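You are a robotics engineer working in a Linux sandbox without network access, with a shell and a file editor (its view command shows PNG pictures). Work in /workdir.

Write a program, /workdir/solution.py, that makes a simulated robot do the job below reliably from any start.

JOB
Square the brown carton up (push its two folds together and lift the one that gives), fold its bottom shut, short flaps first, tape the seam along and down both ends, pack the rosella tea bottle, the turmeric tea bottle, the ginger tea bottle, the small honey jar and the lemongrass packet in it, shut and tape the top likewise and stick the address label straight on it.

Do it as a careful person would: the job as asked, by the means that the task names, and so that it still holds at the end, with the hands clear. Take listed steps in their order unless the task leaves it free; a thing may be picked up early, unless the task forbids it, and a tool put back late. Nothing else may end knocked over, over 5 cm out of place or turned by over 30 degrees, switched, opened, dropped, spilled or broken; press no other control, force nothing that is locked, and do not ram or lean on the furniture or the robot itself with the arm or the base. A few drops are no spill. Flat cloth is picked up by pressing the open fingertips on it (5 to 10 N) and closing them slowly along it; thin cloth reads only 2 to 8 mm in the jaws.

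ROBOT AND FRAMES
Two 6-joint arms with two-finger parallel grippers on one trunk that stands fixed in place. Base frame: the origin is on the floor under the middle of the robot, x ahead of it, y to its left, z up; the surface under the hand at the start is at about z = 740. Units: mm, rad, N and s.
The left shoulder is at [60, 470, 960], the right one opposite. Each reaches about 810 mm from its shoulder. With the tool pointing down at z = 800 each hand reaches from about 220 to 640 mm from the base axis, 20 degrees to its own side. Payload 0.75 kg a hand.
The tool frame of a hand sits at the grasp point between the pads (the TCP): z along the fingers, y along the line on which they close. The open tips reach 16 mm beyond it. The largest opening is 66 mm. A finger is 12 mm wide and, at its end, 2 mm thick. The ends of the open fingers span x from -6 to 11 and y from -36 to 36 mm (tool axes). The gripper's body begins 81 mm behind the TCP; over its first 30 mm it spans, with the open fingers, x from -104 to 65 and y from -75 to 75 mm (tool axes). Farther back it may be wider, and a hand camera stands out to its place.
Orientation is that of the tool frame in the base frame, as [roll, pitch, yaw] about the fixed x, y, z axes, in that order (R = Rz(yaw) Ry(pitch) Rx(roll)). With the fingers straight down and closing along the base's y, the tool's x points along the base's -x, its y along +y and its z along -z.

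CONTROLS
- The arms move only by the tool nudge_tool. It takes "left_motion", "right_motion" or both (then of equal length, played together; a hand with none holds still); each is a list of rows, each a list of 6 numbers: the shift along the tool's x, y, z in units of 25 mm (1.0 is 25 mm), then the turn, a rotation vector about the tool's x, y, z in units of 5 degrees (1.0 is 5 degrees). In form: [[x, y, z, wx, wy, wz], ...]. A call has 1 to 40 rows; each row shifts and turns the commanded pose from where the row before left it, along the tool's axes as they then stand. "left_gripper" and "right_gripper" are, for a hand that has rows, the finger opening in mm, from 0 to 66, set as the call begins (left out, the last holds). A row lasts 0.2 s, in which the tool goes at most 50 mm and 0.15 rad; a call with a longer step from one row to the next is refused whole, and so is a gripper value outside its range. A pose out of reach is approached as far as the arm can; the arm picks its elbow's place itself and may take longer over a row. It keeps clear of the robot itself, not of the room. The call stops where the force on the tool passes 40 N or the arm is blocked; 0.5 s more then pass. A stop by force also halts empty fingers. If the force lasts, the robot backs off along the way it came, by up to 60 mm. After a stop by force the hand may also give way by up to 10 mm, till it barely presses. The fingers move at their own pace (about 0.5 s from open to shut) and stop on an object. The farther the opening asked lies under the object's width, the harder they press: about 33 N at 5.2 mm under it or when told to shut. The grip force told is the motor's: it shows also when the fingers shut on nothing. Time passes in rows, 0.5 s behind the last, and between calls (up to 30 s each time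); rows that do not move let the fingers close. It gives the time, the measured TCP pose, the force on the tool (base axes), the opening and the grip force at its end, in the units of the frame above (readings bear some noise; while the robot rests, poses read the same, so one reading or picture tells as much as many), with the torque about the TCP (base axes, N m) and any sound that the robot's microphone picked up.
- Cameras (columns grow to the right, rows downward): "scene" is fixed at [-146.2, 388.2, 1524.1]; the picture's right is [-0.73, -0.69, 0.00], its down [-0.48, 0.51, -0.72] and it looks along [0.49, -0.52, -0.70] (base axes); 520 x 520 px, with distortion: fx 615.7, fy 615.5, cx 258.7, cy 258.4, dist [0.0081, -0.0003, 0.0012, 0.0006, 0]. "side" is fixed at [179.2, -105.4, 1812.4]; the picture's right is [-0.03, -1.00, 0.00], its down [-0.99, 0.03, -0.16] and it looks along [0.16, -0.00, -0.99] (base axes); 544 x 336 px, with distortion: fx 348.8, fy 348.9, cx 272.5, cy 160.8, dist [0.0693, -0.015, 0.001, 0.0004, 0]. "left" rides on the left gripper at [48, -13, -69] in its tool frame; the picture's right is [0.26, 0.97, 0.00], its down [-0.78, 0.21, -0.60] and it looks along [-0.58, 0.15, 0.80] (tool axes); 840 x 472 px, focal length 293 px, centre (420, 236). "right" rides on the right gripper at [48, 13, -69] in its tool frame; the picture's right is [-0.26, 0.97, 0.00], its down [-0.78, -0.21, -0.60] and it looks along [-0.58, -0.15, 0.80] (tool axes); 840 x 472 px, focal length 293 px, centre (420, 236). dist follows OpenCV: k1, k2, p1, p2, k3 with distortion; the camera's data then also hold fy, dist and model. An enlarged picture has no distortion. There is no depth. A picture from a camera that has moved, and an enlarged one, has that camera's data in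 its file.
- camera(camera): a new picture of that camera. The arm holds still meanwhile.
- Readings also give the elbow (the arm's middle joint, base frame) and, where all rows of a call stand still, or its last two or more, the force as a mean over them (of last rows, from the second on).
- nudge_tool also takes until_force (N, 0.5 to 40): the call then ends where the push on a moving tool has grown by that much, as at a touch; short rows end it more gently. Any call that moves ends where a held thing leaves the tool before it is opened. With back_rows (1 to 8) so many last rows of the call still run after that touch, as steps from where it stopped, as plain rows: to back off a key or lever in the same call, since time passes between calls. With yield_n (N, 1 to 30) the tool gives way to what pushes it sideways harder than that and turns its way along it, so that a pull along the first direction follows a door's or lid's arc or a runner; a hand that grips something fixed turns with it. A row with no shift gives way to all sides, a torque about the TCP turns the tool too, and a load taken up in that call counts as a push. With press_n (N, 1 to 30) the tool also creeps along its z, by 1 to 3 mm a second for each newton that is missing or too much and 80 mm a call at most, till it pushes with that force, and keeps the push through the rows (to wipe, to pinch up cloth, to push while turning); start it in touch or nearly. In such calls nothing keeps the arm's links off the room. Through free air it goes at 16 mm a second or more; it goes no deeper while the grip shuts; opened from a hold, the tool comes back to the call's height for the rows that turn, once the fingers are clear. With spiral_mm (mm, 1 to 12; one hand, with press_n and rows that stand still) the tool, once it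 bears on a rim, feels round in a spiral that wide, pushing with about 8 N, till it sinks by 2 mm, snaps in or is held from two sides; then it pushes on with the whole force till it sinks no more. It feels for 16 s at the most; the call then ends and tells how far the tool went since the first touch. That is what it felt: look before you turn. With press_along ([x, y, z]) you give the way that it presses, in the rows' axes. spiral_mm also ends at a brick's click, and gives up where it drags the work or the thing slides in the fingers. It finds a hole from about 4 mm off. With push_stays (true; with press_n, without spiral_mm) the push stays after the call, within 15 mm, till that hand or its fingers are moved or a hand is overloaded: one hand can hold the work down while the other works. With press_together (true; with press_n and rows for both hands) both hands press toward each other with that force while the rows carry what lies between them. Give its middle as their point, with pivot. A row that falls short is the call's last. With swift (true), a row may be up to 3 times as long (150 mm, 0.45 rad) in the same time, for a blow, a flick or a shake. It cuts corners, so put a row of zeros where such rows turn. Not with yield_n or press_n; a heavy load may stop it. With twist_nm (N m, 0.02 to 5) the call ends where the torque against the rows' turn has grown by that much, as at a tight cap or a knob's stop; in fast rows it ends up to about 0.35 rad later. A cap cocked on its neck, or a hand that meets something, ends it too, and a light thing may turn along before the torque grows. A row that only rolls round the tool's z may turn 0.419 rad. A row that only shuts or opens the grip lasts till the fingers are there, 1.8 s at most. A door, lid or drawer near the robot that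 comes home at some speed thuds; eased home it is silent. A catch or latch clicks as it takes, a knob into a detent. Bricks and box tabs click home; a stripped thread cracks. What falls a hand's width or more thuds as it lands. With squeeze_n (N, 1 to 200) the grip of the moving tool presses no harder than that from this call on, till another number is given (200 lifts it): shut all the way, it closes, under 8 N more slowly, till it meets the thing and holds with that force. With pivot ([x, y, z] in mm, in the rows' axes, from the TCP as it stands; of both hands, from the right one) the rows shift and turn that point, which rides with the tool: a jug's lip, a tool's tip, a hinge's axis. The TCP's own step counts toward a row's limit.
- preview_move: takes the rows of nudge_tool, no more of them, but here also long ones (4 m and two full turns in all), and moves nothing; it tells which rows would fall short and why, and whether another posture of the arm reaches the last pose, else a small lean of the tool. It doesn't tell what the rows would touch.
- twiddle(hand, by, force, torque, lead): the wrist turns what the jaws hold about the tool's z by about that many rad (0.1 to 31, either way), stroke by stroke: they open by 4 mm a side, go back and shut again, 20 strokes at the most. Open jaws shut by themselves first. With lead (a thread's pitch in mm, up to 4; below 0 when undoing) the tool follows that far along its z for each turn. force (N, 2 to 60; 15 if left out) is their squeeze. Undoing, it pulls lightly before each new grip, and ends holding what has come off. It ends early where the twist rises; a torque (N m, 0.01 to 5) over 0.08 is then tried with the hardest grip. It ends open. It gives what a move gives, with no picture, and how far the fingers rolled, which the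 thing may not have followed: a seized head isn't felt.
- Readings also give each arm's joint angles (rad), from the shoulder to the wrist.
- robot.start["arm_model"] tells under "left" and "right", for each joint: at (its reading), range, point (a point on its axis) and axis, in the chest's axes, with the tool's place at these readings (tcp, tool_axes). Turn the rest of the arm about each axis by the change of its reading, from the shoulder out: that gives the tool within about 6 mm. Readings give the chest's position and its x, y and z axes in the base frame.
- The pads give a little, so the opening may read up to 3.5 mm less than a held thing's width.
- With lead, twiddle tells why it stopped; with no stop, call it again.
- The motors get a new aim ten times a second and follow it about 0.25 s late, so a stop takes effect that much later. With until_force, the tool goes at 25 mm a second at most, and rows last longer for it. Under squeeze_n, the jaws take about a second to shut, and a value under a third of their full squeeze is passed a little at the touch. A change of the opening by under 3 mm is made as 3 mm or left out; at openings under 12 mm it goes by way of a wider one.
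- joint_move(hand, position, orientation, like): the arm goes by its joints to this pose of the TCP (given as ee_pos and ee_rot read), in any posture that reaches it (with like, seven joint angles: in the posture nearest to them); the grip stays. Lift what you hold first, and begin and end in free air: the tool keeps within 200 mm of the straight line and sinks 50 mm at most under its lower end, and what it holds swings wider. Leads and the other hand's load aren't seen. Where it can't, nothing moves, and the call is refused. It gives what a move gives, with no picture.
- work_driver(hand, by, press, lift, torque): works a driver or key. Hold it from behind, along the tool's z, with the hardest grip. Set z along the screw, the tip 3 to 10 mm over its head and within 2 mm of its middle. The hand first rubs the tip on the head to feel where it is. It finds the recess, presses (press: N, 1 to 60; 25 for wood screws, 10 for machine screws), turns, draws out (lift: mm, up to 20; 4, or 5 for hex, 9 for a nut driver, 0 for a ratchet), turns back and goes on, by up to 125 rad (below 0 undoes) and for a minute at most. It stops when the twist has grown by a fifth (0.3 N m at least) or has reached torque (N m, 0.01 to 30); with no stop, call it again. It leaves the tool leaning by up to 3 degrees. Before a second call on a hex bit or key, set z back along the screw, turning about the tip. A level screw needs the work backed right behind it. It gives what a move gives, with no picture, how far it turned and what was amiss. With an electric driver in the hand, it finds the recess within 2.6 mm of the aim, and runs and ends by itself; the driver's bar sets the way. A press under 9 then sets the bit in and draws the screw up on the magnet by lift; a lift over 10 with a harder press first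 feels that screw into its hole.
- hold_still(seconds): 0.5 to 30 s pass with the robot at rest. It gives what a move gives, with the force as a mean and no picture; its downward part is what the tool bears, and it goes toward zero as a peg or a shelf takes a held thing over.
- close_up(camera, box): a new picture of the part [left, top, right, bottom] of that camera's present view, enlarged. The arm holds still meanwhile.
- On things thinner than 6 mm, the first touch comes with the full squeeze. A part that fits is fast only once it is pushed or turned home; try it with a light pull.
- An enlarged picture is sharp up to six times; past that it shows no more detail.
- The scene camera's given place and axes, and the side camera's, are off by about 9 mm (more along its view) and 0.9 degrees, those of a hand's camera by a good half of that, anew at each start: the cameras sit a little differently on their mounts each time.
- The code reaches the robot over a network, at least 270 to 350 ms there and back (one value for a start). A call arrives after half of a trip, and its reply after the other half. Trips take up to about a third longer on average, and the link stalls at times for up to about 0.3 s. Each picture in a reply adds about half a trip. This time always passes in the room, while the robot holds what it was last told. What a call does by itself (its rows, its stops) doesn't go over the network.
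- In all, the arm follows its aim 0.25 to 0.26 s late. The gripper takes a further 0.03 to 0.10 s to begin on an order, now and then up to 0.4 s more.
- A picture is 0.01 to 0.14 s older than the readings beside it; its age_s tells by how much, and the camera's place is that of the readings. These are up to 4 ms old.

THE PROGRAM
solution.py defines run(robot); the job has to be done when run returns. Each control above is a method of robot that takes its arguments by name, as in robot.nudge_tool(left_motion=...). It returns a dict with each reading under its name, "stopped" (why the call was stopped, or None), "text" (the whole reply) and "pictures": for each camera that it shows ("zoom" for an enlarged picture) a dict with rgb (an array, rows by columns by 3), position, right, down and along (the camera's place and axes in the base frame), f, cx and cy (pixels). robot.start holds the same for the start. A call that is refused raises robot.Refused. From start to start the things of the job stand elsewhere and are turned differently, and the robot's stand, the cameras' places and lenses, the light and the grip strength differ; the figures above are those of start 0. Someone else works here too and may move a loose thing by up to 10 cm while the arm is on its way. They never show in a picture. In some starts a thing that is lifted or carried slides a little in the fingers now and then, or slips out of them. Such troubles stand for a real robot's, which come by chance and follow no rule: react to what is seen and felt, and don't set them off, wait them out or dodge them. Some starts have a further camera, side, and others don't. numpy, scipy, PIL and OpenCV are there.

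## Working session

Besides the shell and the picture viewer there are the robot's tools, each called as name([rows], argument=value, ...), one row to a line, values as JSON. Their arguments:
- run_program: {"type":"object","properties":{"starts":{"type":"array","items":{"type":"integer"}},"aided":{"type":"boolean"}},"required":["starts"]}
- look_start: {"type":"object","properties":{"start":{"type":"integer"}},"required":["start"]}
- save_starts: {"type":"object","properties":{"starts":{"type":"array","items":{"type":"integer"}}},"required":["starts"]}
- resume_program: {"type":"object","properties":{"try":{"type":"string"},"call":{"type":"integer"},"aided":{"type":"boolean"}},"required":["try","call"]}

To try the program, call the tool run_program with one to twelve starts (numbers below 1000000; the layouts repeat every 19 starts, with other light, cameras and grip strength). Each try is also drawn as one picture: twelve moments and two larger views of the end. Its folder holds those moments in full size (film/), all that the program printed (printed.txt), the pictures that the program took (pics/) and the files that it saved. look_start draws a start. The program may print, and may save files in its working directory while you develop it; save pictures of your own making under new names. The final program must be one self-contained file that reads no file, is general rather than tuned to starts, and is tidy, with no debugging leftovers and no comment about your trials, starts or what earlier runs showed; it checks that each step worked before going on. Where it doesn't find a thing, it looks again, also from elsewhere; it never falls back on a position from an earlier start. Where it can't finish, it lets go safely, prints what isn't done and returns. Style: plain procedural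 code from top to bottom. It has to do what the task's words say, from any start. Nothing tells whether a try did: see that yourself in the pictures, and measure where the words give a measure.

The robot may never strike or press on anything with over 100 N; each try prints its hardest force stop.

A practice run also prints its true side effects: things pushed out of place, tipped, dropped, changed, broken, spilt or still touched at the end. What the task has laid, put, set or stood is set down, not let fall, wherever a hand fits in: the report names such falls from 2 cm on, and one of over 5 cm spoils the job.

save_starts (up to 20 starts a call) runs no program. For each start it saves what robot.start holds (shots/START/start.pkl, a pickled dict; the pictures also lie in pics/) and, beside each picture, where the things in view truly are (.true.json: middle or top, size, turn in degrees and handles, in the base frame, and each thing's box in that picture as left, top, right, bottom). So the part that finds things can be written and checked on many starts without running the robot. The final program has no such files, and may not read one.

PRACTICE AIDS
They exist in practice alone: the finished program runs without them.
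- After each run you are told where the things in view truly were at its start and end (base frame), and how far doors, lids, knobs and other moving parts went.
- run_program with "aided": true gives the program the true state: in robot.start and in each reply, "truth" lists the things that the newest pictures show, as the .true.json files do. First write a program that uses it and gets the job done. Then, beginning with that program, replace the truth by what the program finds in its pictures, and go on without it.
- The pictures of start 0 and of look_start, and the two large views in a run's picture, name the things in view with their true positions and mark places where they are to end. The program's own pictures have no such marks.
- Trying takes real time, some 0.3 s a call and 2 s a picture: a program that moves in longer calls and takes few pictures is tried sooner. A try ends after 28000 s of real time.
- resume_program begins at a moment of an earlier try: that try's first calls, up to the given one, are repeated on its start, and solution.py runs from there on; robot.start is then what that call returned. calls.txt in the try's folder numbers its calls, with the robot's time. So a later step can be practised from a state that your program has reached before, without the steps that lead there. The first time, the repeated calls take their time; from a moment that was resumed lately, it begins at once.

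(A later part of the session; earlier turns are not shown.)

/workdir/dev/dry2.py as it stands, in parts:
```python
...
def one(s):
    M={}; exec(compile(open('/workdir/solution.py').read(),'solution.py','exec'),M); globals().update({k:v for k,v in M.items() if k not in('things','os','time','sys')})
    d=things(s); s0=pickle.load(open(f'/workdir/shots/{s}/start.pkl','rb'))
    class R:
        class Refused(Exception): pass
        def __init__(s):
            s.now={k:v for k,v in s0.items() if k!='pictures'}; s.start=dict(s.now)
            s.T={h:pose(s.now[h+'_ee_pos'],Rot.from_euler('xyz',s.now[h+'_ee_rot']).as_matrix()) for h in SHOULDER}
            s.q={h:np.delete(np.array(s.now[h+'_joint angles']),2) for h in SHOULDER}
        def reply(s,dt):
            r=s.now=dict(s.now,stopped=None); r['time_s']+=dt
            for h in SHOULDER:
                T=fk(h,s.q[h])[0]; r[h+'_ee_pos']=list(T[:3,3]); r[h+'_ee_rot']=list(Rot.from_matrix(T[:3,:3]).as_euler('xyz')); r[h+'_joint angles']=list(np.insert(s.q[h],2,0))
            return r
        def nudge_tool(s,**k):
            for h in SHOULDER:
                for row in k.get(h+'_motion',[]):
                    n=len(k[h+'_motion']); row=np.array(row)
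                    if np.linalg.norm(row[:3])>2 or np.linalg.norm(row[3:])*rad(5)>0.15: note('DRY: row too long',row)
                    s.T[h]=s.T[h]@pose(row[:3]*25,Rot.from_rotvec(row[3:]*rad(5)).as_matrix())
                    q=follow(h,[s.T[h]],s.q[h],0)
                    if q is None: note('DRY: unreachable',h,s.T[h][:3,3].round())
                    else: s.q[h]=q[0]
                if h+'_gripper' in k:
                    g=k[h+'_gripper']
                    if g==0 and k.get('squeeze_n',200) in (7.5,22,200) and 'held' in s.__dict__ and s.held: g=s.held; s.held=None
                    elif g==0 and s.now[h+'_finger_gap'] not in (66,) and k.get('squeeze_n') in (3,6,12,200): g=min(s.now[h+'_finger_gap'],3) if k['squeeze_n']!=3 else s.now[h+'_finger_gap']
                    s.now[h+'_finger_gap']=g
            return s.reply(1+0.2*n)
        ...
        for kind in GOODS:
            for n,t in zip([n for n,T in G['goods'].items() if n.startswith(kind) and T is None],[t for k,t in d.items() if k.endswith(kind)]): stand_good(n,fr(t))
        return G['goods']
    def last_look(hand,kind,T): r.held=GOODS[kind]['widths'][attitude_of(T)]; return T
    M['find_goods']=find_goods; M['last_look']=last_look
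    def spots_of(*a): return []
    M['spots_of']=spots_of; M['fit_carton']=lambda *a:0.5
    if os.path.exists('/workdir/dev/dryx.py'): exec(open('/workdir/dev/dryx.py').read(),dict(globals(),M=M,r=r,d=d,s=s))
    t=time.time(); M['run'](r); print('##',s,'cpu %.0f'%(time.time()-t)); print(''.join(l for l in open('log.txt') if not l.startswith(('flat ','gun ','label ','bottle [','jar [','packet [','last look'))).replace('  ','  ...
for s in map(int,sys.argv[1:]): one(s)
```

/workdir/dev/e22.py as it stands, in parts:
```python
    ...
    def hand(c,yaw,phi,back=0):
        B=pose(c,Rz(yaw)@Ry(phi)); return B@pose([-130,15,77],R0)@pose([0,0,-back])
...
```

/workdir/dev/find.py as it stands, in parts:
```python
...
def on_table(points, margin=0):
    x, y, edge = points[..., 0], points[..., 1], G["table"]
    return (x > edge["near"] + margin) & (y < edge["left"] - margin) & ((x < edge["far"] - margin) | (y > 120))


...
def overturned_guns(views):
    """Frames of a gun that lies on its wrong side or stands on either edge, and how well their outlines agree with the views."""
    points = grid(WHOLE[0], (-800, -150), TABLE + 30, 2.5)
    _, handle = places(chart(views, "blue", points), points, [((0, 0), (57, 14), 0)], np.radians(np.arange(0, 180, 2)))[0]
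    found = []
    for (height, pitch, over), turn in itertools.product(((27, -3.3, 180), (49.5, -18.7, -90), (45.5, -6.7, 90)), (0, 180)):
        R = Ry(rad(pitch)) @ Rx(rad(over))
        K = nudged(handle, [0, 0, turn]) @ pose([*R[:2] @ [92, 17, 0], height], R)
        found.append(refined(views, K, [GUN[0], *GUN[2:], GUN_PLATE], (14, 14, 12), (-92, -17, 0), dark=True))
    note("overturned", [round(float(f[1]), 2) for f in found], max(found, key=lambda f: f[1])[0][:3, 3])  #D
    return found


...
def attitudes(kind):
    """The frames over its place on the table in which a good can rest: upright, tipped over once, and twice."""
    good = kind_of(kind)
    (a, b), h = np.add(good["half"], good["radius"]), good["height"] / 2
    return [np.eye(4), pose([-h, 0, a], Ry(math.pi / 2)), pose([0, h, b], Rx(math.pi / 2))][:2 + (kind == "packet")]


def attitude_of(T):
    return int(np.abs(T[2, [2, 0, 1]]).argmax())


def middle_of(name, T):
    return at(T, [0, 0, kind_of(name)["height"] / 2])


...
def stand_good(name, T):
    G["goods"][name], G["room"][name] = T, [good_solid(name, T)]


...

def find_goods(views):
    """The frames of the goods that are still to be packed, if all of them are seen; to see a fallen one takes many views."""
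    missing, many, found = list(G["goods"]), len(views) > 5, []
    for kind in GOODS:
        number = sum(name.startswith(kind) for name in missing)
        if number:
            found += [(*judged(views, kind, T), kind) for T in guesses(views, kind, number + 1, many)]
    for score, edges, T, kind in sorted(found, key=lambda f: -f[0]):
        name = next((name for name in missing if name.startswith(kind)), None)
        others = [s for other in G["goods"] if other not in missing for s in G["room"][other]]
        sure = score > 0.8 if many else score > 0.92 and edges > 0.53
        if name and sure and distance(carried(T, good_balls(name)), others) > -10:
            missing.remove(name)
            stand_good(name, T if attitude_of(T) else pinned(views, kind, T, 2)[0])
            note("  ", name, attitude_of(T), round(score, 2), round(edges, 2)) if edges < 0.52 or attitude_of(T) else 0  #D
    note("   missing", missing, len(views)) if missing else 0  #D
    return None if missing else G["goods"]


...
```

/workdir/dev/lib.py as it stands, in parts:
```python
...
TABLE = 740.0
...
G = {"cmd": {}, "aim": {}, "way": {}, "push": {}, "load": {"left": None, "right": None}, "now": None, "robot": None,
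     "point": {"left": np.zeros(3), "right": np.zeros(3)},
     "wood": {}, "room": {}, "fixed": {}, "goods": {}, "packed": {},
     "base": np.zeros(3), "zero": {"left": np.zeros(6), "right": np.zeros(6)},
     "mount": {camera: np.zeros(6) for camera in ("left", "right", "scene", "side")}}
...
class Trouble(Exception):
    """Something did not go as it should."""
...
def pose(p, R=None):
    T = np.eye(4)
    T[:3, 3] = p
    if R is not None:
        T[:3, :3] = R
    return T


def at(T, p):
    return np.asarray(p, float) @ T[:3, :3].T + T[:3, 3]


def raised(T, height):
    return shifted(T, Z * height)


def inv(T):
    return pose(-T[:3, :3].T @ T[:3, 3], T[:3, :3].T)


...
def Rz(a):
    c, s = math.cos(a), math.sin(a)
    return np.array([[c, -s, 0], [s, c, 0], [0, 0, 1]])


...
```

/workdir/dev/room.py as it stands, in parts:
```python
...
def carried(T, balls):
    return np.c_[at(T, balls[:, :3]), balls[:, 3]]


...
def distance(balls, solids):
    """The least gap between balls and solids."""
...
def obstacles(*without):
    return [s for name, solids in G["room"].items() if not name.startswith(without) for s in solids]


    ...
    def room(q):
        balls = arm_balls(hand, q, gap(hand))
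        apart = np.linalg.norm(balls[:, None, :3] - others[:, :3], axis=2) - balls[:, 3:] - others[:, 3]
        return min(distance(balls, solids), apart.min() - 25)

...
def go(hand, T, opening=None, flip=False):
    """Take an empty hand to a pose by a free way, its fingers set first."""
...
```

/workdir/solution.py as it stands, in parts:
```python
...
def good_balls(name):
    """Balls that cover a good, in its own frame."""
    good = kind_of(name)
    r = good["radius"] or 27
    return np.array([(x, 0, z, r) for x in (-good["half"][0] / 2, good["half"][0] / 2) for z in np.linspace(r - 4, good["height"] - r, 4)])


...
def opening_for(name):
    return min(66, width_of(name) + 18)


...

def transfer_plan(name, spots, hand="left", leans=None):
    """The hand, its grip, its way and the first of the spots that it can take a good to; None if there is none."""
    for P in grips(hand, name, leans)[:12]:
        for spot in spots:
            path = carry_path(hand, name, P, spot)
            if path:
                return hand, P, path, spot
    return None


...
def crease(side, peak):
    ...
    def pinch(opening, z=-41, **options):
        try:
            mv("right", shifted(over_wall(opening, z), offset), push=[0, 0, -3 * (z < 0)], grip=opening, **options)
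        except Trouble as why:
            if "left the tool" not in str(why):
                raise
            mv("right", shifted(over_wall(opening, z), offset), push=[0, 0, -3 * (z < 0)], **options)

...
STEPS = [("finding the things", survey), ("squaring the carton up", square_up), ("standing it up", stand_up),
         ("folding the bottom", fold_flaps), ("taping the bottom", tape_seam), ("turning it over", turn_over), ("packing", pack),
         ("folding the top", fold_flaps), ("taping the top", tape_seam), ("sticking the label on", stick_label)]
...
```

```bash
cd /workdir/dev; cat > mc.py <<'E'
#!/usr/bin/env python3
"""mc.py step seeds layouts..: planning-level Monte Carlo of moved / slipped goods (step 6 = pack, 1 = square up)"""
import sys,copy,re
step=int(sys.argv[1]); a,b=map(int,sys.argv[2].split('-')); sys.argv=sys.argv[:1]+sys.argv[3:]
src=open('/workdir/dev/dry2.py').read().replace('/workdir/solution.py','/tmp/devsol.py')
i=src.index("    t=time.time(); M['run'](r)"); j=src.index("for s in map(int")
def trials(M,r,s):
    import time,numpy as np
    G['until']=step-1; M['run'](r)
    snap=copy.deepcopy({k:v for k,v in G.items() if k!='robot'}),copy.deepcopy(r.__dict__)
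    fg,ll,tk,nt=M['find_goods'],M['last_look'],M['take'],type(r).nudge_tool
    E={}
    def landing(name,T,lo,hi,k):
        rng=E['rng']; solids=obstacles(name,'table','flat')
        for _ in range(500):
            a,dd=rng.uniform(0,6.283),rng.uniform(lo,hi); p=middle_of(name,T)+[dd*np.cos(a),dd*np.sin(a),0]
            S=pose([*p[:2],TABLE],Rz(rng.uniform(0,6.283)))@attitudes(name)[k]
            bl=carried(S,good_balls(name))
            if on_table(p,25) and distance(bl,solids)>1 and ('flat' not in G['room'] or distance(bl*[1,1,0,1]+[0,0,745,0],G['room']['flat'])>0): return S
        return T
    def rel_(name,T):
        p=middle_of(name,T); return f"{name} att{attitude_of(T)} ({p[0]:.0f},{p[1]:.0f})"+(" B(%.0f,%.0f)"%tuple(at(inv(G['carton']['B']),p)[:2]) if 'carton' in G else '')
    def take(hand,name,P):
        E['k']+=1; rng=E['rng']; T=G['goods'][name]
        if E['k']==E['move']:
            E['pend'][name]=S=landing(name,T,45,100,attitude_of(T)); E['log'].append('MOVE '+rel_(name,S)); go(hand,raised(P,80),opening_for(name)); raise Trouble('moved')
        D=tk(hand,name,P)
        if E['k'] in E['slips']:
            k=int(rng.random()<0.6)*rng.integers(1,len(attitudes(name)))
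            E['pend'][name]=S=landing(name,T,0,90 if k else 20,k); E['log'].append('SLIP '+hand[0]+' '+rel_(name,S)); E['slip']=hand
        return D
    def nudge(s_,**k):
        if E.get('slip'):
            s_.now[E.pop('slip')+'_finger_gap']=0; return dict(s_.reply(1),stopped='left the tool')
        return nt(s_,**k)
    def find_goods(v):
        for n,T in E['pend'].items(): stand_good(n,T)
        E['pend'].clear(); return fg(v)
    def nn(*a):
        t=' '.join(map(str,a))
        if t.startswith(('TROUBLE','DRY')) and 'moved' not in t and 'left the tool' not in t: E['log'].append(t[:60])
        if t.startswith(('transfer','shove','pack')): E['all'].append(t); E['log'].append(t) if b-a==1 else 0
    M['take']=take; type(r).nudge_tool=nudge; M['find_goods']=find_goods; M['note']=nn; M['call']=M['_call']
    for seed in range(a,b):
        G.clear(); G.update(copy.deepcopy(snap[0]),robot=r); r.__dict__.update(copy.deepcopy(snap[1]))
        rng=np.random.default_rng(seed*100+s); top=10 if step==6 else 3
        E.clear(); E.update(rng=rng,k=0,pend={},log=[],all=[],move=rng.integers(1,top),slips=set(rng.integers(1,top+1,2)))
        t=time.time()
        try: STEPS[step][1](); STEPS[2][1]() if step==1 else 0; out='ok'
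        except Trouble as e: out='FAIL '+str(e)
        except Exception as e:
            import traceback; out='CRASH '+traceback.format_exc()[-600:]
        lg=[k for k,_ in __import__('itertools').groupby(E['log'])]
        print(s,seed,out,'takes',E['k'],'cpu %.0f'%(time.time()-t),('\n   ' if b-a==1 else ' | ').join(lg if b-a==1 else lg[:7]) if out!='ok' or b-a==1 or E['k']>24 else '',flush=True)
        if out!='ok': pickle.dump({k:v for k,v in G.items() if k not in('robot','now','last')},open(f'/tmp/mc_{step}_{s}_{seed}.pkl','wb'))
exec(src[:i]+"    trials(M,r,s)\n"+src[j:])
E
chmod +x mc.py; cat > dev.sh <<'E'
#!/bin/sh
# dev build for offline harnesses only (leaves ../solution.py alone)
cd /workdir/dev; cat lib.py cam.py cal.py see.py room.py find.py s[0-9].py dbg.py tail.py > /tmp/devsol.py; python3 -m py_compile /tmp/devsol.py
E
chmod +x dev.sh; ./dev.sh; (timeout 560 ./mc.py 6 0-4 0 1 2 3 4 5 6 7 8 > /tmp/mcA.txt 2>&1 & timeout 560 ./mc.py 6 0-4 9 10 11 12 13 14 15 16 17 18 > /tmp/mcB.txt 2>&1; wait); cat /tmp/mcA.txt /tmp/mcB.txt | cut -c1-330
```

```text
The carton is packed, taped and labelled.
0 0 CRASH ^^^^^^^^^^^^^^
  File "solution.py", line 2411, in pack_good
  File "solution.py", line 2393, in put_in
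    first = first_to_move(min(G["goods"], key=lambda n: np.linalg.norm(G["goods"][n][:3, 3] - [300, 60, TABLE]) + 1000 * (n == name)))
    ^^^^^^^^^^^^^^^^^^^^^^^^^^^^^^^^^^^^^^^^^^^^
  File "/workdir/dev/./mc.py", line 42, in nn
    if t.startswith(('transfer','shove','pack')): E['all'].append(t); E['log'].append(t) if b-a==1 else 0
                                                                                            ~^~
TypeError: unsupported operand type(s) for -: 'int' and 'tuple'
 takes 0 cpu 0 
0 1 CRASH ^^^^^^^^^^^^^^
  File "solution.py", line 2411, in pack_good
  File "solution.py", line 2393, in put_in
    first = first_to_move(min(G["goods"], key=lambda n: np.linalg.norm(G["goods"][n][:3, 3] - [300, 60, TABLE]) + 1000 * (n == name)))
    ^^^^^^^^^^^^^^^^^^^^^^^^^^^^^^^^^^^^^^^^^^^^
  File "/workdir/dev/./mc.py", line 42, in nn
    if t.startswith(('transfer','shove','pack')): E['all'].append(t); E['log'].append(t) if b-a==1 else 0
                                                                                            ~^~
TypeError: unsupported operand type(s) for -: 'int' and 'tuple'
 takes 0 cpu 0 
0 2 CRASH ^^^^^^^^^^^^^^
  File "solution.py", line 2411, in pack_good
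  File "solution.py", line 2393, in put_in
    first = first_to_move(min(G["goods"], key=lambda n: np.linalg.norm(G["goods"][n][:3, 3] - [300, 60, TABLE]) + 1000 * (n == name)))
    ^^^^^^^^^^^^^^^^^^^^^^^^^^^^^^^^^^^^^^^^^^^^
  File "/workdir/dev/./mc.py", line 42, in nn
    if t.startswith(('transfer','shove','pack')): E['all'].append(t); E['log'].append(t) if b-a==1 else 0
                                                                                            ~^~
TypeError: unsupported operand type(s) for -: 'int' and 'tuple'
 takes 0 cpu 0 
0 3 CRASH ^^^^^^^^^^^^^^
  File "solution.py", line 2411, in pack_good
  File "solution.py", line 2393, in put_in
    first = first_to_move(min(G["goods"], key=lambda n: np.linalg.norm(G["goods"][n][:3, 3] - [300, 60, TABLE]) + 1000 * (n == name)))
    ^^^^^^^^^^^^^^^^^^^^^^^^^^^^^^^^^^^^^^^^^^^^
  File "/workdir/dev/./mc.py", line 42, in nn
    if t.startswith(('transfer','shove','pack')): E['all'].append(t); E['log'].append(t) if b-a==1 else 0
                                                                                            ~^~
TypeError: unsupported operand type(s) for -: 'int' and 'tuple'
 takes 0 cpu 0 
The carton is packed, taped and labelled.
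1 0 CRASH ine 2454, in pack
    def laying_path(L, *hold):
                ^^^^^^^^^^^^^^
  File "solution.py", line 2419, in pack_good
    look_at_carton(12, 25)
               ~~~^^^^^^^^
  File "solution.py", line 1302, in transfer
    raise Trouble(f"no way is free for the {name.split()[0]}")
  File "/workdir/dev/./mc.py", line 42, in nn
    if t.startswith(('transfer','shove','pack')): E['all'].append(t); E['log'].append(t) if b-a==1 else 0
                                                                                            ~^~
TypeError: unsupported operand type(s) for -: 'int' and 'tuple'
 takes 0 cpu 1 
1 1 CRASH ine 2454, in pack
    def laying_path(L, *hold):
                ^^^^^^^^^^^^^^
  File "solution.py", line 2419, in pack_good
    look_at_carton(12, 25)
               ~~~^^^^^^^^
  File "solution.py", line 1302, in transfer
    raise Trouble(f"no way is free for the {name.split()[0]}")
  File "/workdir/dev/./mc.py", line 42, in nn
    if t.startswith(('transfer','shove','pack')): E['all'].append(t); E['log'].append(t) if b-a==1 else 0
                                                                                            ~^~
TypeError: unsupported operand type(s) for -: 'int' and 'tuple'
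 takes 0 cpu 1 
1 2 CRASH ine 2454, in pack
    def laying_path(L, *hold):
                ^^^^^^^^^^^^^^
  File "solution.py", line 2419, in pack_good
    look_at_carton(12, 25)
               ~~~^^^^^^^^
  File "solution.py", line 1302, in transfer
    raise Trouble(f"no way is free for the {name.split()[0]}")
  File "/workdir/dev/./mc.py", line 42, in nn
    if t.startswith(('transfer','shove','pack')): E['all'].append(t); E['log'].append(t) if b-a==1 else 0
                                                                                            ~^~
TypeError: unsupported operand type(s) for -: 'int' and 'tuple'
 takes 0 cpu 1 
1 3 CRASH ine 2454, in pack
    def laying_path(L, *hold):
                ^^^^^^^^^^^^^^
  File "solution.py", line 2419, in pack_good
    look_at_carton(12, 25)
               ~~~^^^^^^^^
  File "solution.py", line 1302, in transfer
    raise Trouble(f"no way is free for the {name.split()[0]}")
  File "/workdir/dev/./mc.py", line 42, in nn
    if t.startswith(('transfer','shove','pack')): E['all'].append(t); E['log'].append(t) if b-a==1 else 0
                                                                                            ~^~
TypeError: unsupported operand type(s) for -: 'int' and 'tuple'
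 takes 0 cpu 1 
The carton is packed, taped and labelled.
2 0 CRASH ^^^^^^^^^^^^^^
  File "solution.py", line 2411, in pack_good
  File "solution.py", line 2393, in put_in
    first = first_to_move(min(G["goods"], key=lambda n: np.linalg.norm(G["goods"][n][:3, 3] - [300, 60, TABLE]) + 1000 * (n == name)))
    ^^^^^^^^^^^^^^^^^^^^^^^^^^^^^^^^^^^^^^^^^^^^
  File "/workdir/dev/./mc.py", line 42, in nn
    if t.startswith(('transfer','shove','pack')): E['all'].append(t); E['log'].append(t) if b-a==1 else 0
                                                                                            ~^~
TypeError: unsupported operand type(s) for -: 'int' and 'tuple'
 takes 0 cpu 0 
2 1 CRASH ^^^^^^^^^^^^^^
  File "solution.py", line 2411, in pack_good
  File "solution.py", line 2393, in put_in
    first = first_to_move(min(G["goods"], key=lambda n: np.linalg.norm(G["goods"][n][:3, 3] - [300, 60, TABLE]) + 1000 * (n == name)))
    ^^^^^^^^^^^^^^^^^^^^^^^^^^^^^^^^^^^^^^^^^^^^
  File "/workdir/dev/./mc.py", line 42, in nn
    if t.startswith(('transfer','shove','pack')): E['all'].append(t); E['log'].append(t) if b-a==1 else 0
                                                                                            ~^~
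TypeError: unsupported operand type(s) for -: 'int' and 'tuple'
 takes 0 cpu 0 
2 2 CRASH ^^^^^^^^^^^^^^
  File "solution.py", line 2411, in pack_good
  File "solution.py", line 2393, in put_in
    first = first_to_move(min(G["goods"], key=lambda n: np.linalg.norm(G["goods"][n][:3, 3] - [300, 60, TABLE]) + 1000 * (n == name)))
    ^^^^^^^^^^^^^^^^^^^^^^^^^^^^^^^^^^^^^^^^^^^^
  File "/workdir/dev/./mc.py", line 42, in nn
    if t.startswith(('transfer','shove','pack')): E['all'].append(t); E['log'].append(t) if b-a==1 else 0
                                                                                            ~^~
TypeError: unsupported operand type(s) for -: 'int' and 'tuple'
 takes 0 cpu 0 
2 3 CRASH ^^^^^^^^^^^^^^
  File "solution.py", line 2411, in pack_good
  File "solution.py", line 2393, in put_in
    first = first_to_move(min(G["goods"], key=lambda n: np.linalg.norm(G["goods"][n][:3, 3] - [300, 60, TABLE]) + 1000 * (n == name)))
    ^^^^^^^^^^^^^^^^^^^^^^^^^^^^^^^^^^^^^^^^^^^^
  File "/workdir/dev/./mc.py", line 42, in nn
    if t.startswith(('transfer','shove','pack')): E['all'].append(t); E['log'].append(t) if b-a==1 else 0
                                                                                            ~^~
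TypeError: unsupported operand type(s) for -: 'int' and 'tuple'
 takes 0 cpu 0 
The carton is packed, taped and labelled.
3 0 CRASH ine 2454, in pack
    def laying_path(L, *hold):
                ^^^^^^^^^^^^^^
  File "solution.py", line 2419, in pack_good
    look_at_carton(12, 25)
               ~~~^^^^^^^^
  File "solution.py", line 1302, in transfer
    raise Trouble(f"no way is free for the {name.split()[0]}")
  File "/workdir/dev/./mc.py", line 42, in nn
    if t.startswith(('transfer','shove','pack')): E['all'].append(t); E['log'].append(t) if b-a==1 else 0
                                                                                            ~^~
TypeError: unsupported operand type(s) for -: 'int' and 'tuple'
 takes 0 cpu 1 
3 1 CRASH ine 2454, in pack
    def laying_path(L, *hold):
                ^^^^^^^^^^^^^^
  File "solution.py", line 2419, in pack_good
    look_at_carton(12, 25)
               ~~~^^^^^^^^
  File "solution.py", line 1302, in transfer
    raise Trouble(f"no way is free for the {name.split()[0]}")
  File "/workdir/dev/./mc.py", line 42, in nn
    if t.startswith(('transfer','shove','pack')): E['all'].append(t); E['log'].append(t) if b-a==1 else 0
                                                                                            ~^~
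TypeError: unsupported operand type(s) for -: 'int' and 'tuple'
 takes 0 cpu 1 
3 2 CRASH ine 2454, in pack
    def laying_path(L, *hold):
                ^^^^^^^^^^^^^^
  File "solution.py", line 2419, in pack_good
    look_at_carton(12, 25)
               ~~~^^^^^^^^
  File "solution.py", line 1302, in transfer
    raise Trouble(f"no way is free for the {name.split()[0]}")
  File "/workdir/dev/./mc.py", line 42, in nn
    if t.startswith(('transfer','shove','pack')): E['all'].append(t); E['log'].append(t) if b-a==1 else 0
                                                                                            ~^~
TypeError: unsupported operand type(s) for -: 'int' and 'tuple'
 takes 0 cpu 1 
3 3 CRASH ine 2454, in pack
    def laying_path(L, *hold):
                ^^^^^^^^^^^^^^
  File "solution.py", line 2419, in pack_good
    look_at_carton(12, 25)
               ~~~^^^^^^^^
  File "solution.py", line 1302, in transfer
    raise Trouble(f"no way is free for the {name.split()[0]}")
  File "/workdir/dev/./mc.py", line 42, in nn
    if t.startswith(('transfer','shove','pack')): E['all'].append(t); E['log'].append(t) if b-a==1 else 0
                                                                                            ~^~
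TypeError: unsupported operand type(s) for -: 'int' and 'tuple'
 takes 0 cpu 1 
The carton is packed, taped and labelled.
4 0 CRASH ine 2454, in pack
    def laying_path(L, *hold):
                ^^^^^^^^^^^^^^
  File "solution.py", line 2419, in pack_good
    look_at_carton(12, 25)
               ~~~^^^^^^^^
  File "solution.py", line 1302, in transfer
    raise Trouble(f"no way is free for the {name.split()[0]}")
  File "/workdir/dev/./mc.py", line 42, in nn
    if t.startswith(('transfer','shove','pack')): E['all'].append(t); E['log'].append(t) if b-a==1 else 0
                                                                                            ~^~
TypeError: unsupported operand type(s) for -: 'int' and 'tuple'
 takes 0 cpu 1 
4 1 CRASH ine 2454, in pack
    def laying_path(L, *hold):
                ^^^^^^^^^^^^^^
  File "solution.py", line 2419, in pack_good
    look_at_carton(12, 25)
               ~~~^^^^^^^^
  File "solution.py", line 1302, in transfer
    raise Trouble(f"no way is free for the {name.split()[0]}")
  File "/workdir/dev/./mc.py", line 42, in nn
    if t.startswith(('transfer','shove','pack')): E['all'].append(t); E['log'].append(t) if b-a==1 else 0
                                                                                            ~^~
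TypeError: unsupported operand type(s) for -: 'int' and 'tuple'
 takes 0 cpu 1 
4 2 CRASH ine 2454, in pack
    def laying_path(L, *hold):
                ^^^^^^^^^^^^^^
  File "solution.py", line 2419, in pack_good
    look_at_carton(12, 25)
               ~~~^^^^^^^^
  File "solution.py", line 1302, in transfer
    raise Trouble(f"no way is free for the {name.split()[0]}")
  File "/workdir/dev/./mc.py", line 42, in nn
    if t.startswith(('transfer','shove','pack')): E['all'].append(t); E['log'].append(t) if b-a==1 else 0
                                                                                            ~^~
TypeError: unsupported operand type(s) for -: 'int' and 'tuple'
 takes 0 cpu 1 
4 3 CRASH ine 2454, in pack
    def laying_path(L, *hold):
                ^^^^^^^^^^^^^^
  File "solution.py", line 2419, in pack_good
    look_at_carton(12, 25)
               ~~~^^^^^^^^
  File "solution.py", line 1302, in transfer
    raise Trouble(f"no way is free for the {name.split()[0]}")
  File "/workdir/dev/./mc.py", line 42, in nn
    if t.startswith(('transfer','shove','pack')): E['all'].append(t); E['log'].append(t) if b-a==1 else 0
                                                                                            ~^~
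TypeError: unsupported operand type(s) for -: 'int' and 'tuple'
 takes 0 cpu 1 
The carton is packed, taped and labelled.
5 0 CRASH name, free_spots(name, (200, 600), ys, cost, busy)))
    ~~~~~~~~^^^^^^^^^^^^^^^^^^^^^^^^^^^^^^^^^^^^^^^^^^^^^^^^^^^^^^^^^^^^^^^^^^^^^^^^^^^^^^^^^^^^^^^^^^^^^^^^^^^^^^^^^^^^^^^^^^
  File "solution.py", line 1302, in transfer
    raise Trouble(f"no way is free for the {name.split()[0]}")
  File "/workdir/dev/./mc.py", line 42, in nn
    if t.startswith(('transfer','shove','pack')): E['all'].append(t); E['log'].append(t) if b-a==1 else 0
                                                                                            ~^~
TypeError: unsupported operand type(s) for -: 'int' and 'tuple'
 takes 0 cpu 1 
5 1 CRASH name, free_spots(name, (200, 600), ys, cost, busy)))
    ~~~~~~~~^^^^^^^^^^^^^^^^^^^^^^^^^^^^^^^^^^^^^^^^^^^^^^^^^^^^^^^^^^^^^^^^^^^^^^^^^^^^^^^^^^^^^^^^^^^^^^^^^^^^^^^^^^^^^^^^^^
  File "solution.py", line 1302, in transfer
    raise Trouble(f"no way is free for the {name.split()[0]}")
  File "/workdir/dev/./mc.py", line 42, in nn
    if t.startswith(('transfer','shove','pack')): E['all'].append(t); E['log'].append(t) if b-a==1 else 0
                                                                                            ~^~
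TypeError: unsupported operand type(s) for -: 'int' and 'tuple'
 takes 0 cpu 1 
5 2 CRASH name, free_spots(name, (200, 600), ys, cost, busy)))
    ~~~~~~~~^^^^^^^^^^^^^^^^^^^^^^^^^^^^^^^^^^^^^^^^^^^^^^^^^^^^^^^^^^^^^^^^^^^^^^^^^^^^^^^^^^^^^^^^^^^^^^^^^^^^^^^^^^^^^^^^^^
  File "solution.py", line 1302, in transfer
    raise Trouble(f"no way is free for the {name.split()[0]}")
  File "/workdir/dev/./mc.py", line 42, in nn
    if t.startswith(('transfer','shove','pack')): E['all'].append(t); E['log'].append(t) if b-a==1 else 0
                                                                                            ~^~
TypeError: unsupported operand type(s) for -: 'int' and 'tuple'
 takes 0 cpu 1 
5 3 CRASH name, free_spots(name, (200, 600), ys, cost, busy)))
    ~~~~~~~~^^^^^^^^^^^^^^^^^^^^^^^^^^^^^^^^^^^^^^^^^^^^^^^^^^^^^^^^^^^^^^^^^^^^^^^^^^^^^^^^^^^^^^^^^^^^^^^^^^^^^^^^^^^^^^^^^^
  File "solution.py", line 1302, in transfer
    raise Trouble(f"no way is free for the {name.split()[0]}")
  File "/workdir/dev/./mc.py", line 42, in nn
    if t.startswith(('transfer','shove','pack')): E['all'].append(t); E['log'].append(t) if b-a==1 else 0
< truncated lines 276-632 >
...tswith(('transfer','shove','pack')): E['all'].append(t); E['log'].append(t) if b-a==1 else 0
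                                                                                            ~^~
TypeError: unsupported operand type(s) for -: 'int' and 'tuple'
 takes 0 cpu 1 
13 1 CRASH ine 2454, in pack
    def laying_path(L, *hold):
                ^^^^^^^^^^^^^^
  File "solution.py", line 2419, in pack_good
    look_at_carton(12, 25)
               ~~~^^^^^^^^
  File "solution.py", line 1302, in transfer
    raise Trouble(f"no way is free for the {name.split()[0]}")
  File "/workdir/dev/./mc.py", line 42, in nn
    if t.startswith(('transfer','shove','pack')): E['all'].append(t); E['log'].append(t) if b-a==1 else 0
                                                                                            ~^~
TypeError: unsupported operand type(s) for -: 'int' and 'tuple'
 takes 0 cpu 1 
13 2 CRASH ine 2454, in pack
    def laying_path(L, *hold):
                ^^^^^^^^^^^^^^
  File "solution.py", line 2419, in pack_good
    look_at_carton(12, 25)
               ~~~^^^^^^^^
  File "solution.py", line 1302, in transfer
    raise Trouble(f"no way is free for the {name.split()[0]}")
  File "/workdir/dev/./mc.py", line 42, in nn
    if t.startswith(('transfer','shove','pack')): E['all'].append(t); E['log'].append(t) if b-a==1 else 0
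                                                                                            ~^~
TypeError: unsupported operand type(s) for -: 'int' and 'tuple'
 takes 0 cpu 1 
13 3 CRASH ine 2454, in pack
    def laying_path(L, *hold):
                ^^^^^^^^^^^^^^
  File "solution.py", line 2419, in pack_good
    look_at_carton(12, 25)
               ~~~^^^^^^^^
  File "solution.py", line 1302, in transfer
    raise Trouble(f"no way is free for the {name.split()[0]}")
  File "/workdir/dev/./mc.py", line 42, in nn
    if t.startswith(('transfer','shove','pack')): E['all'].append(t); E['log'].append(t) if b-a==1 else 0
                                                                                            ~^~
TypeError: unsupported operand type(s) for -: 'int' and 'tuple'
 takes 0 cpu 1 
The carton is packed, taped and labelled.
14 0 CRASH ine 2454, in pack
    def laying_path(L, *hold):
                ^^^^^^^^^^^^^^
  File "solution.py", line 2419, in pack_good
    look_at_carton(12, 25)
               ~~~^^^^^^^^
  File "solution.py", line 1302, in transfer
    raise Trouble(f"no way is free for the {name.split()[0]}")
  File "/workdir/dev/./mc.py", line 42, in nn
    if t.startswith(('transfer','shove','pack')): E['all'].append(t); E['log'].append(t) if b-a==1 else 0
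                                                                                            ~^~
TypeError: unsupported operand type(s) for -: 'int' and 'tuple'
 takes 0 cpu 2 
14 1 CRASH ine 2454, in pack
    def laying_path(L, *hold):
                ^^^^^^^^^^^^^^
  File "solution.py", line 2419, in pack_good
    look_at_carton(12, 25)
               ~~~^^^^^^^^
  File "solution.py", line 1302, in transfer
    raise Trouble(f"no way is free for the {name.split()[0]}")
  File "/workdir/dev/./mc.py", line 42, in nn
    if t.startswith(('transfer','shove','pack')): E['all'].append(t); E['log'].append(t) if b-a==1 else 0
                                                                                            ~^~
TypeError: unsupported operand type(s) for -: 'int' and 'tuple'
 takes 0 cpu 2 
14 2 CRASH ine 2454, in pack
    def laying_path(L, *hold):
                ^^^^^^^^^^^^^^
  File "solution.py", line 2419, in pack_good
    look_at_carton(12, 25)
               ~~~^^^^^^^^
  File "solution.py", line 1302, in transfer
    raise Trouble(f"no way is free for the {name.split()[0]}")
  File "/workdir/dev/./mc.py", line 42, in nn
    if t.startswith(('transfer','shove','pack')): E['all'].append(t); E['log'].append(t) if b-a==1 else 0
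                                                                                            ~^~
TypeError: unsupported operand type(s) for -: 'int' and 'tuple'
 takes 0 cpu 2 
14 3 CRASH ine 2454, in pack
    def laying_path(L, *hold):
                ^^^^^^^^^^^^^^
  File "solution.py", line 2419, in pack_good
    look_at_carton(12, 25)
               ~~~^^^^^^^^
  File "solution.py", line 1302, in transfer
    raise Trouble(f"no way is free for the {name.split()[0]}")
  File "/workdir/dev/./mc.py", line 42, in nn
    if t.startswith(('transfer','shove','pack')): E['all'].append(t); E['log'].append(t) if b-a==1 else 0
                                                                                            ~^~
TypeError: unsupported operand type(s) for -: 'int' and 'tuple'
 takes 0 cpu 1 
The carton is packed, taped and labelled.
15 0 CRASH ine 2454, in pack
    def laying_path(L, *hold):
                ^^^^^^^^^^^^^^
  File "solution.py", line 2419, in pack_good
    look_at_carton(12, 25)
               ~~~^^^^^^^^
  File "solution.py", line 1302, in transfer
    raise Trouble(f"no way is free for the {name.split()[0]}")
  File "/workdir/dev/./mc.py", line 42, in nn
    if t.startswith(('transfer','shove','pack')): E['all'].append(t); E['log'].append(t) if b-a==1 else 0
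                                                                                            ~^~
TypeError: unsupported operand type(s) for -: 'int' and 'tuple'
 takes 0 cpu 2 
15 1 CRASH ine 2454, in pack
    def laying_path(L, *hold):
                ^^^^^^^^^^^^^^
  File "solution.py", line 2419, in pack_good
    look_at_carton(12, 25)
               ~~~^^^^^^^^
  File "solution.py", line 1302, in transfer
    raise Trouble(f"no way is free for the {name.split()[0]}")
  File "/workdir/dev/./mc.py", line 42, in nn
    if t.startswith(('transfer','shove','pack')): E['all'].append(t); E['log'].append(t) if b-a==1 else 0
                                                                                            ~^~
TypeError: unsupported operand type(s) for -: 'int' and 'tuple'
 takes 0 cpu 2 
15 2 CRASH ine 2454, in pack
    def laying_path(L, *hold):
                ^^^^^^^^^^^^^^
  File "solution.py", line 2419, in pack_good
    look_at_carton(12, 25)
               ~~~^^^^^^^^
  File "solution.py", line 1302, in transfer
    raise Trouble(f"no way is free for the {name.split()[0]}")
  File "/workdir/dev/./mc.py", line 42, in nn
    if t.startswith(('transfer','shove','pack')): E['all'].append(t); E['log'].append(t) if b-a==1 else 0
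                                                                                            ~^~
TypeError: unsupported operand type(s) for -: 'int' and 'tuple'
 takes 0 cpu 2 
15 3 CRASH ine 2454, in pack
    def laying_path(L, *hold):
                ^^^^^^^^^^^^^^
  File "solution.py", line 2419, in pack_good
    look_at_carton(12, 25)
               ~~~^^^^^^^^
  File "solution.py", line 1302, in transfer
    raise Trouble(f"no way is free for the {name.split()[0]}")
  File "/workdir/dev/./mc.py", line 42, in nn
    if t.startswith(('transfer','shove','pack')): E['all'].append(t); E['log'].append(t) if b-a==1 else 0
                                                                                            ~^~
TypeError: unsupported operand type(s) for -: 'int' and 'tuple'
 takes 0 cpu 1 
The carton is packed, taped and labelled.
16 0 CRASH ine 2454, in pack
    def laying_path(L, *hold):
                ^^^^^^^^^^^^^^
  File "solution.py", line 2419, in pack_good
    look_at_carton(12, 25)
               ~~~^^^^^^^^
  File "solution.py", line 1302, in transfer
    raise Trouble(f"no way is free for the {name.split()[0]}")
  File "/workdir/dev/./mc.py", line 42, in nn
    if t.startswith(('transfer','shove','pack')): E['all'].append(t); E['log'].append(t) if b-a==1 else 0
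                                                                                            ~^~
TypeError: unsupported operand type(s) for -: 'int' and 'tuple'
 takes 0 cpu 1 
16 1 CRASH ine 2454, in pack
    def laying_path(L, *hold):
                ^^^^^^^^^^^^^^
  File "solution.py", line 2419, in pack_good
    look_at_carton(12, 25)
               ~~~^^^^^^^^
  File "solution.py", line 1302, in transfer
    raise Trouble(f"no way is free for the {name.split()[0]}")
  File "/workdir/dev/./mc.py", line 42, in nn
    if t.startswith(('transfer','shove','pack')): E['all'].append(t); E['log'].append(t) if b-a==1 else 0
                                                                                            ~^~
TypeError: unsupported operand type(s) for -: 'int' and 'tuple'
 takes 0 cpu 1 
16 2 CRASH ine 2454, in pack
    def laying_path(L, *hold):
                ^^^^^^^^^^^^^^
  File "solution.py", line 2419, in pack_good
    look_at_carton(12, 25)
               ~~~^^^^^^^^
  File "solution.py", line 1302, in transfer
    raise Trouble(f"no way is free for the {name.split()[0]}")
  File "/workdir/dev/./mc.py", line 42, in nn
    if t.startswith(('transfer','shove','pack')): E['all'].append(t); E['log'].append(t) if b-a==1 else 0
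                                                                                            ~^~
TypeError: unsupported operand type(s) for -: 'int' and 'tuple'
 takes 0 cpu 1 
16 3 CRASH ine 2454, in pack
    def laying_path(L, *hold):
                ^^^^^^^^^^^^^^
  File "solution.py", line 2419, in pack_good
    look_at_carton(12, 25)
               ~~~^^^^^^^^
  File "solution.py", line 1302, in transfer
    raise Trouble(f"no way is free for the {name.split()[0]}")
  File "/workdir/dev/./mc.py", line 42, in nn
    if t.startswith(('transfer','shove','pack')): E['all'].append(t); E['log'].append(t) if b-a==1 else 0
                                                                                            ~^~
TypeError: unsupported operand type(s) for -: 'int' and 'tuple'
 takes 0 cpu 1 
The carton is packed, taped and labelled.
17 0 CRASH ine 2454, in pack
    def laying_path(L, *hold):
                ^^^^^^^^^^^^^^
  File "solution.py", line 2419, in pack_good
    look_at_carton(12, 25)
               ~~~^^^^^^^^
  File "solution.py", line 1302, in transfer
    raise Trouble(f"no way is free for the {name.split()[0]}")
  File "/workdir/dev/./mc.py", line 42, in nn
    if t.startswith(('transfer','shove','pack')): E['all'].append(t); E['log'].append(t) if b-a==1 else 0
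                                                                                            ~^~
TypeError: unsupported operand type(s) for -: 'int' and 'tuple'
 takes 0 cpu 1 
17 1 CRASH ine 2454, in pack
    def laying_path(L, *hold):
                ^^^^^^^^^^^^^^
  File "solution.py", line 2419, in pack_good
    look_at_carton(12, 25)
               ~~~^^^^^^^^
  File "solution.py", line 1302, in transfer
    raise Trouble(f"no way is free for the {name.split()[0]}")
  File "/workdir/dev/./mc.py", line 42, in nn
    if t.startswith(('transfer','shove','pack')): E['all'].append(t); E['log'].append(t) if b-a==1 else 0
                                                                                            ~^~
TypeError: unsupported operand type(s) for -: 'int' and 'tuple'
 takes 0 cpu 1 
17 2 CRASH ine 2454, in pack
    def laying_path(L, *hold):
                ^^^^^^^^^^^^^^
  File "solution.py", line 2419, in pack_good
    look_at_carton(12, 25)
               ~~~^^^^^^^^
  File "solution.py", line 1302, in transfer
    raise Trouble(f"no way is free for the {name.split()[0]}")
  File "/workdir/dev/./mc.py", line 42, in nn
    if t.startswith(('transfer','shove','pack')): E['all'].append(t); E['log'].append(t) if b-a==1 else 0
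                                                                                            ~^~
TypeError: unsupported operand type(s) for -: 'int' and 'tuple'
 takes 0 cpu 1 
17 3 CRASH ine 2454, in pack
    def laying_path(L, *hold):
                ^^^^^^^^^^^^^^
  File "solution.py", line 2419, in pack_good
    look_at_carton(12, 25)
               ~~~^^^^^^^^
  File "solution.py", line 1302, in transfer
    raise Trouble(f"no way is free for the {name.split()[0]}")
  File "/workdir/dev/./mc.py", line 42, in nn
    if t.startswith(('transfer','shove','pack')): E['all'].append(t); E['log'].append(t) if b-a==1 else 0
                                                                                            ~^~
TypeError: unsupported operand type(s) for -: 'int' and 'tuple'
 takes 0 cpu 1 
The carton is packed, taped and labelled.
18 0 CRASH ine 2454, in pack
    def laying_path(L, *hold):
                ^^^^^^^^^^^^^^
  File "solution.py", line 2419, in pack_good
    look_at_carton(12, 25)
               ~~~^^^^^^^^
  File "solution.py", line 1302, in transfer
    raise Trouble(f"no way is free for the {name.split()[0]}")
  File "/workdir/dev/./mc.py", line 42, in nn
    if t.startswith(('transfer','shove','pack')): E['all'].append(t); E['log'].append(t) if b-a==1 else 0
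                                                                                            ~^~
TypeError: unsupported operand type(s) for -: 'int' and 'tuple'
 takes 0 cpu 1 
18 1 CRASH ine 2454, in pack
    def laying_path(L, *hold):
                ^^^^^^^^^^^^^^
  File "solution.py", line 2419, in pack_good
    look_at_carton(12, 25)
               ~~~^^^^^^^^
  File "solution.py", line 1302, in transfer
    raise Trouble(f"no way is free for the {name.split()[0]}")
  File "/workdir/dev/./mc.py", line 42, in nn
    if t.startswith(('transfer','shove','pack')): E['all'].append(t); E['log'].append(t) if b-a==1 else 0
                                                                                            ~^~
TypeError: unsupported operand type(s) for -: 'int' and 'tuple'
 takes 0 cpu 1 
18 2 CRASH ine 2454, in pack
    def laying_path(L, *hold):
                ^^^^^^^^^^^^^^
  File "solution.py", line 2419, in pack_good
    look_at_carton(12, 25)
               ~~~^^^^^^^^
  File "solution.py", line 1302, in transfer
    raise Trouble(f"no way is free for the {name.split()[0]}")
  File "/workdir/dev/./mc.py", line 42, in nn
    if t.startswith(('transfer','shove','pack')): E['all'].append(t); E['log'].append(t) if b-a==1 else 0
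                                                                                            ~^~
TypeError: unsupported operand type(s) for -: 'int' and 'tuple'
 takes 0 cpu 1 
18 3 CRASH ine 2454, in pack
    def laying_path(L, *hold):
                ^^^^^^^^^^^^^^
  File "solution.py", line 2419, in pack_good
    look_at_carton(12, 25)
               ~~~^^^^^^^^
  File "solution.py", line 1302, in transfer
    raise Trouble(f"no way is free for the {name.split()[0]}")
  File "/workdir/dev/./mc.py", line 42, in nn
    if t.startswith(('transfer','shove','pack')): E['all'].append(t); E['log'].append(t) if b-a==1 else 0
                                                                                            ~^~
TypeError: unsupported operand type(s) for -: 'int' and 'tuple'
 takes 0 cpu 1 
```

```bash
cd /workdir/dev
sed -i 's/def nn(\*a):/def nn(*w):/; s/map(str,a))/map(str,w))/' mc.py
cat > mcs <<'E'
#!/bin/sh
# mcs step seeds: both halves, short summary
cd /workdir/dev; ./dev.sh
timeout 570 ./mc.py $1 $2 0 1 2 3 4 5 6 7 8 > /tmp/mcA.txt 2>&1 & timeout 570 ./mc.py $1 $2 9 10 11 12 13 14 15 16 17 18 > /tmp/mcB.txt 2>&1; wait
cat /tmp/mcA.txt /tmp/mcB.txt > /tmp/mc.txt
echo ok $(grep -c "^[0-9]* [0-9]* ok" /tmp/mc.txt) fail $(grep -c " FAIL" /tmp/mc.txt) crash $(grep -c "CRASH\|Traceback" /tmp/mc.txt)
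grep " FAIL" /tmp/mc.txt | sed 's/the goods cannot//; s/TROUBLE //g' | cut -c1-230 | head -${3:-22}; grep "Error" /tmp/mc.txt | sort | uniq -c | head -3
E
chmod +x mcs; ./mcs 6 0-4
```

```text
ok 48 fail 9 crash 0
1 1 FAIL  be stood aside takes 26 cpu 24 MOVE packet att0 (446,39) B(208,18) | SLIP r bottle 1 att0 (355,75) B(206,116) | SLIP r bottle 2 att1 (356,7) B(144,90)
2 1 FAIL  all be packed takes 26 cpu 70 SLIP l packet att0 (410,116) B(277,52) | MOVE packet att0 (424,32) B(204,8) | SLIP l bottle 3 att1 (479,215) B(394,25)
2 2 FAIL  all be packed takes 26 cpu 10 MOVE packet att0 (447,27) B(208,-15) | SLIP l bottle 1 att1 (251,151) B(249,213) | SLIP l bottle 1 att0 (244,165) B(260,224)
3 0 FAIL  be stood aside takes 18 cpu 21 SLIP l jar att0 (453,89) B(268,2) | SLIP l jar att1 (489,145) B(333,-10) | MOVE bottle 1 att0 (248,298) B(385,271)
3 1 FAIL  be stood aside takes 17 cpu 21 SLIP l jar att1 (504,31) B(233,-67) | SLIP l bottle 1 att1 (227,81) B(176,209) | MOVE bottle 1 att1 (287,66) B(184,148)
5 2 FAIL  all be packed takes 27 cpu 57 MOVE packet att0 (360,45) B(192,73) | SLIP l bottle 3 att1 (238,176) B(268,235) | SLIP l bottle 2 att0 (270,263) B(360,237)
12 2 FAIL  be stood aside takes 22 cpu 24 MOVE jar att0 (504,317) B(498,41) | SLIP l bottle 1 att1 (574,-61) B(174,-166) | SLIP l bottle 3 att1 (261,130) B(233,196)
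12 3 FAIL  be stood aside takes 22 cpu 25 MOVE jar att0 (397,222) B(370,104) | SLIP l bottle 1 att1 (588,13) B(248,-151) | SLIP l bottle 3 att1 (362,369) B(494,192)
16 0 FAIL  be stood aside takes 22 cpu 25 MOVE bottle 1 att0 (433,156) B(322,46) | SLIP l bottle 1 att1 (521,66) B(271,-70) | SLIP l bottle 2 att0 (596,373) B(584,-23)
```

```bash
cd /workdir/dev; (./mc.py 6 1-2 2 | cut -c1-120 | sed -n 2,22p > /tmp/o1.txt; ./mc.py 6 2-3 2 | cut -c1-120 | sed -n 2,22p >> /tmp/o1.txt ) & (./mc.py 6 2-3 5 | cut -c1-120 | sed -n 2,24p > /tmp/o2.txt;  ./mc.py 6 0-1 3 | cut -c1-120 | sed -n 2,10p >> /tmp/o2.txt; ./mc.py 6 0-1 16 | cut -c1-120 | sed -n 2,14p >> /tmp/o2.txt); wait; cat /tmp/o1.txt /tmp/o2.txt; grep " ok" /tmp/mc.txt | awk '{print $5}' | sort -n | tr '\n' ' '
```

```text
2 1 FAIL the goods cannot all be packed takes 26 cpu 71 pack jar (260,105,71)
   transfer left packet 0 (414,103,-32) -> 0 (365,80,41) lift 30 lean 0
   SLIP l packet att0 (410,116) B(277,52)
   transfer left packet 0 (410,116,167) -> 0 (365,80,41) lift 90 lean 24
   pack packet (365,80,41)
   MOVE packet att0 (424,32) B(204,8)
   transfer left bottle 1 0 (320,180,-125) -> 0 (590,370,-125) lift 135 lean 0
   transfer left bottle 3 0 (455,195,-106) -> 0 (260,370,-106) lift 135 lean 0
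   SLIP l bottle 3 att1 (479,215) B(394,25)
   transfer left bottle 3 1 (469,269,-79) -> 0 (500,270,-60) lift 90 lean 35
   transfer left bottle 2 0 (380,255,-140) -> 0 (260,370,-140) lift 30 lean 0
   transfer left bottle 3 0 (500,270,-60) -> 0 (485,370,-60) lift 30 lean 0
   transfer left bottle 2 0 (260,370,-140) -> 0 (260,370,-140) lift 30 lean 0
2 2 FAIL the goods cannot all be packed takes 26 cpu 10 pack jar (260,105,71)
   transfer left packet 0 (414,103,-32) -> 0 (365,80,41) lift 30 lean 0
   MOVE packet att0 (447,27) B(208,-15)
   transfer left bottle 3 0 (455,195,-106) -> 0 (260,370,-106) lift 135 lean 0
   transfer left bottle 1 0 (320,180,-125) -> 0 (590,370,-125) lift 30 lean 0
   SLIP l bottle 1 att1 (251,151) B(249,213)
   transfer left bottle 1 1 (238,97,76) -> 0 (275,90,-150) lift 30 lean 35
   SLIP l bottle 1 att0 (244,165) B(260,224)
   transfer left bottle 2 0 (380,255,-140) -> 0 (590,370,-140) lift 30 lean 0
   transfer left bottle 1 0 (244,165,-171) -> 0 (365,370,-171) lift 30 lean 0
   transfer left bottle 1 0 (365,370,-171) -> 0 (365,370,-171) lift 30 lean 0
5 2 FAIL the goods cannot all be packed takes 27 cpu 59 transfer left bottle 1 0 (306,74,113) -> 0 (260,370,113) lift 90
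   transfer left jar 0 (485,135,112) -> 0 (320,95,112) lift 30 lean 0
   pack jar (320,95,35)
   transfer left packet 0 (370,187,152) -> 0 (335,95,-116) lift 30 lean 0
   pack packet (335,95,64)
   MOVE packet att0 (360,45) B(192,73)
   transfer left bottle 3 0 (246,174,57) -> 0 (590,370,57) lift 30 lean 0
   SLIP l bottle 3 att1 (238,176) B(268,235)
   transfer left bottle 3 1 (279,139,139) -> 1 (310,195,-0) lift 135 lean 20
   transfer left bottle 3 1 (310,195,-0) -> 0 (335,180,30) lift 90 lean 35
   transfer left bottle 3 0 (335,180,30) -> 0 (590,370,30) lift 30 lean 0
   transfer left bottle 2 0 (260,270,29) -> 0 (485,370,29) lift 30 lean 0
   SLIP l bottle 2 att0 (270,263) B(360,237)
   transfer left bottle 2 0 (270,263,162) -> 0 (485,370,162) lift 30 lean 0
   transfer left bottle 1 0 (260,370,113) -> 0 (260,370,113) lift 30 lean 0
3 0 FAIL the goods cannot be stood aside takes 18 cpu 21 transfer left jar 0 (455,90,-82) -> 0 (365,80,-82) lift 30 lean
   SLIP l jar att0 (453,89) B(268,2)
   transfer left jar 0 (453,89,156) -> 0 (365,80,156) lift 30 lean 0
   SLIP l jar att1 (489,145) B(333,-10)
   transfer left bottle 2 0 (402,162,49) -> 0 (260,360,49) lift 135 lean 0
   transfer left packet 0 (466,251,174) -> 0 (590,360,174) lift 30 lean 0
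   transfer left bottle 3 0 (344,283,-18) -> 0 (365,360,-18) lift 30 lean 0
   transfer left bottle 1 0 (260,135,140) -> 0 (260,255,140) lift 30 lean 0
   transfer left bottle 1 0 (260,255,140) -> 0 (260,255,140) lift 30 lean 0
16 0 FAIL the goods cannot be stood aside takes 22 cpu 24 transfer left jar 0 (272,233,99) -> 0 (290,65,9) lift 135 lean
   pack jar (290,65,-8)
   transfer left packet 0 (268,146,6) -> 0 (275,80,69) lift 30 lean 0
   pack packet (275,80,69)
   transfer left bottle 1 0 (380,120,-179) -> 0 (320,80,-179) lift 30 lean 0
   MOVE bottle 1 att0 (433,156) B(322,46)
   transfer left bottle 1 0 (467,120,148) -> 0 (320,80,148) lift 30 lean 0
   SLIP l bottle 1 att1 (521,66) B(271,-70)
   transfer left bottle 3 0 (433,156,-136) -> 0 (260,360,-136) lift 135 lean 0
   transfer left bottle 2 0 (364,205,-175) -> 0 (590,360,-175) lift 30 lean 0
   transfer left bottle 2 0 (590,360,-175) -> 0 (590,360,-175) lift 30 lean 0
   SLIP l bottle 2 att0 (596,373) B(584,-23)
   transfer left bottle 2 0 (596,373,56) -> 0 (590,360,56) lift 30 lean 0
11 11 11 12 12 12 12 12 12 12 12 12 12 12 13 13 13 13 13 13 14 14 14 14 14 15 15 15 15 15 15 16 16 16 16 16 16 16 16 16 17 17 17 17 18 18 18 19 
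```

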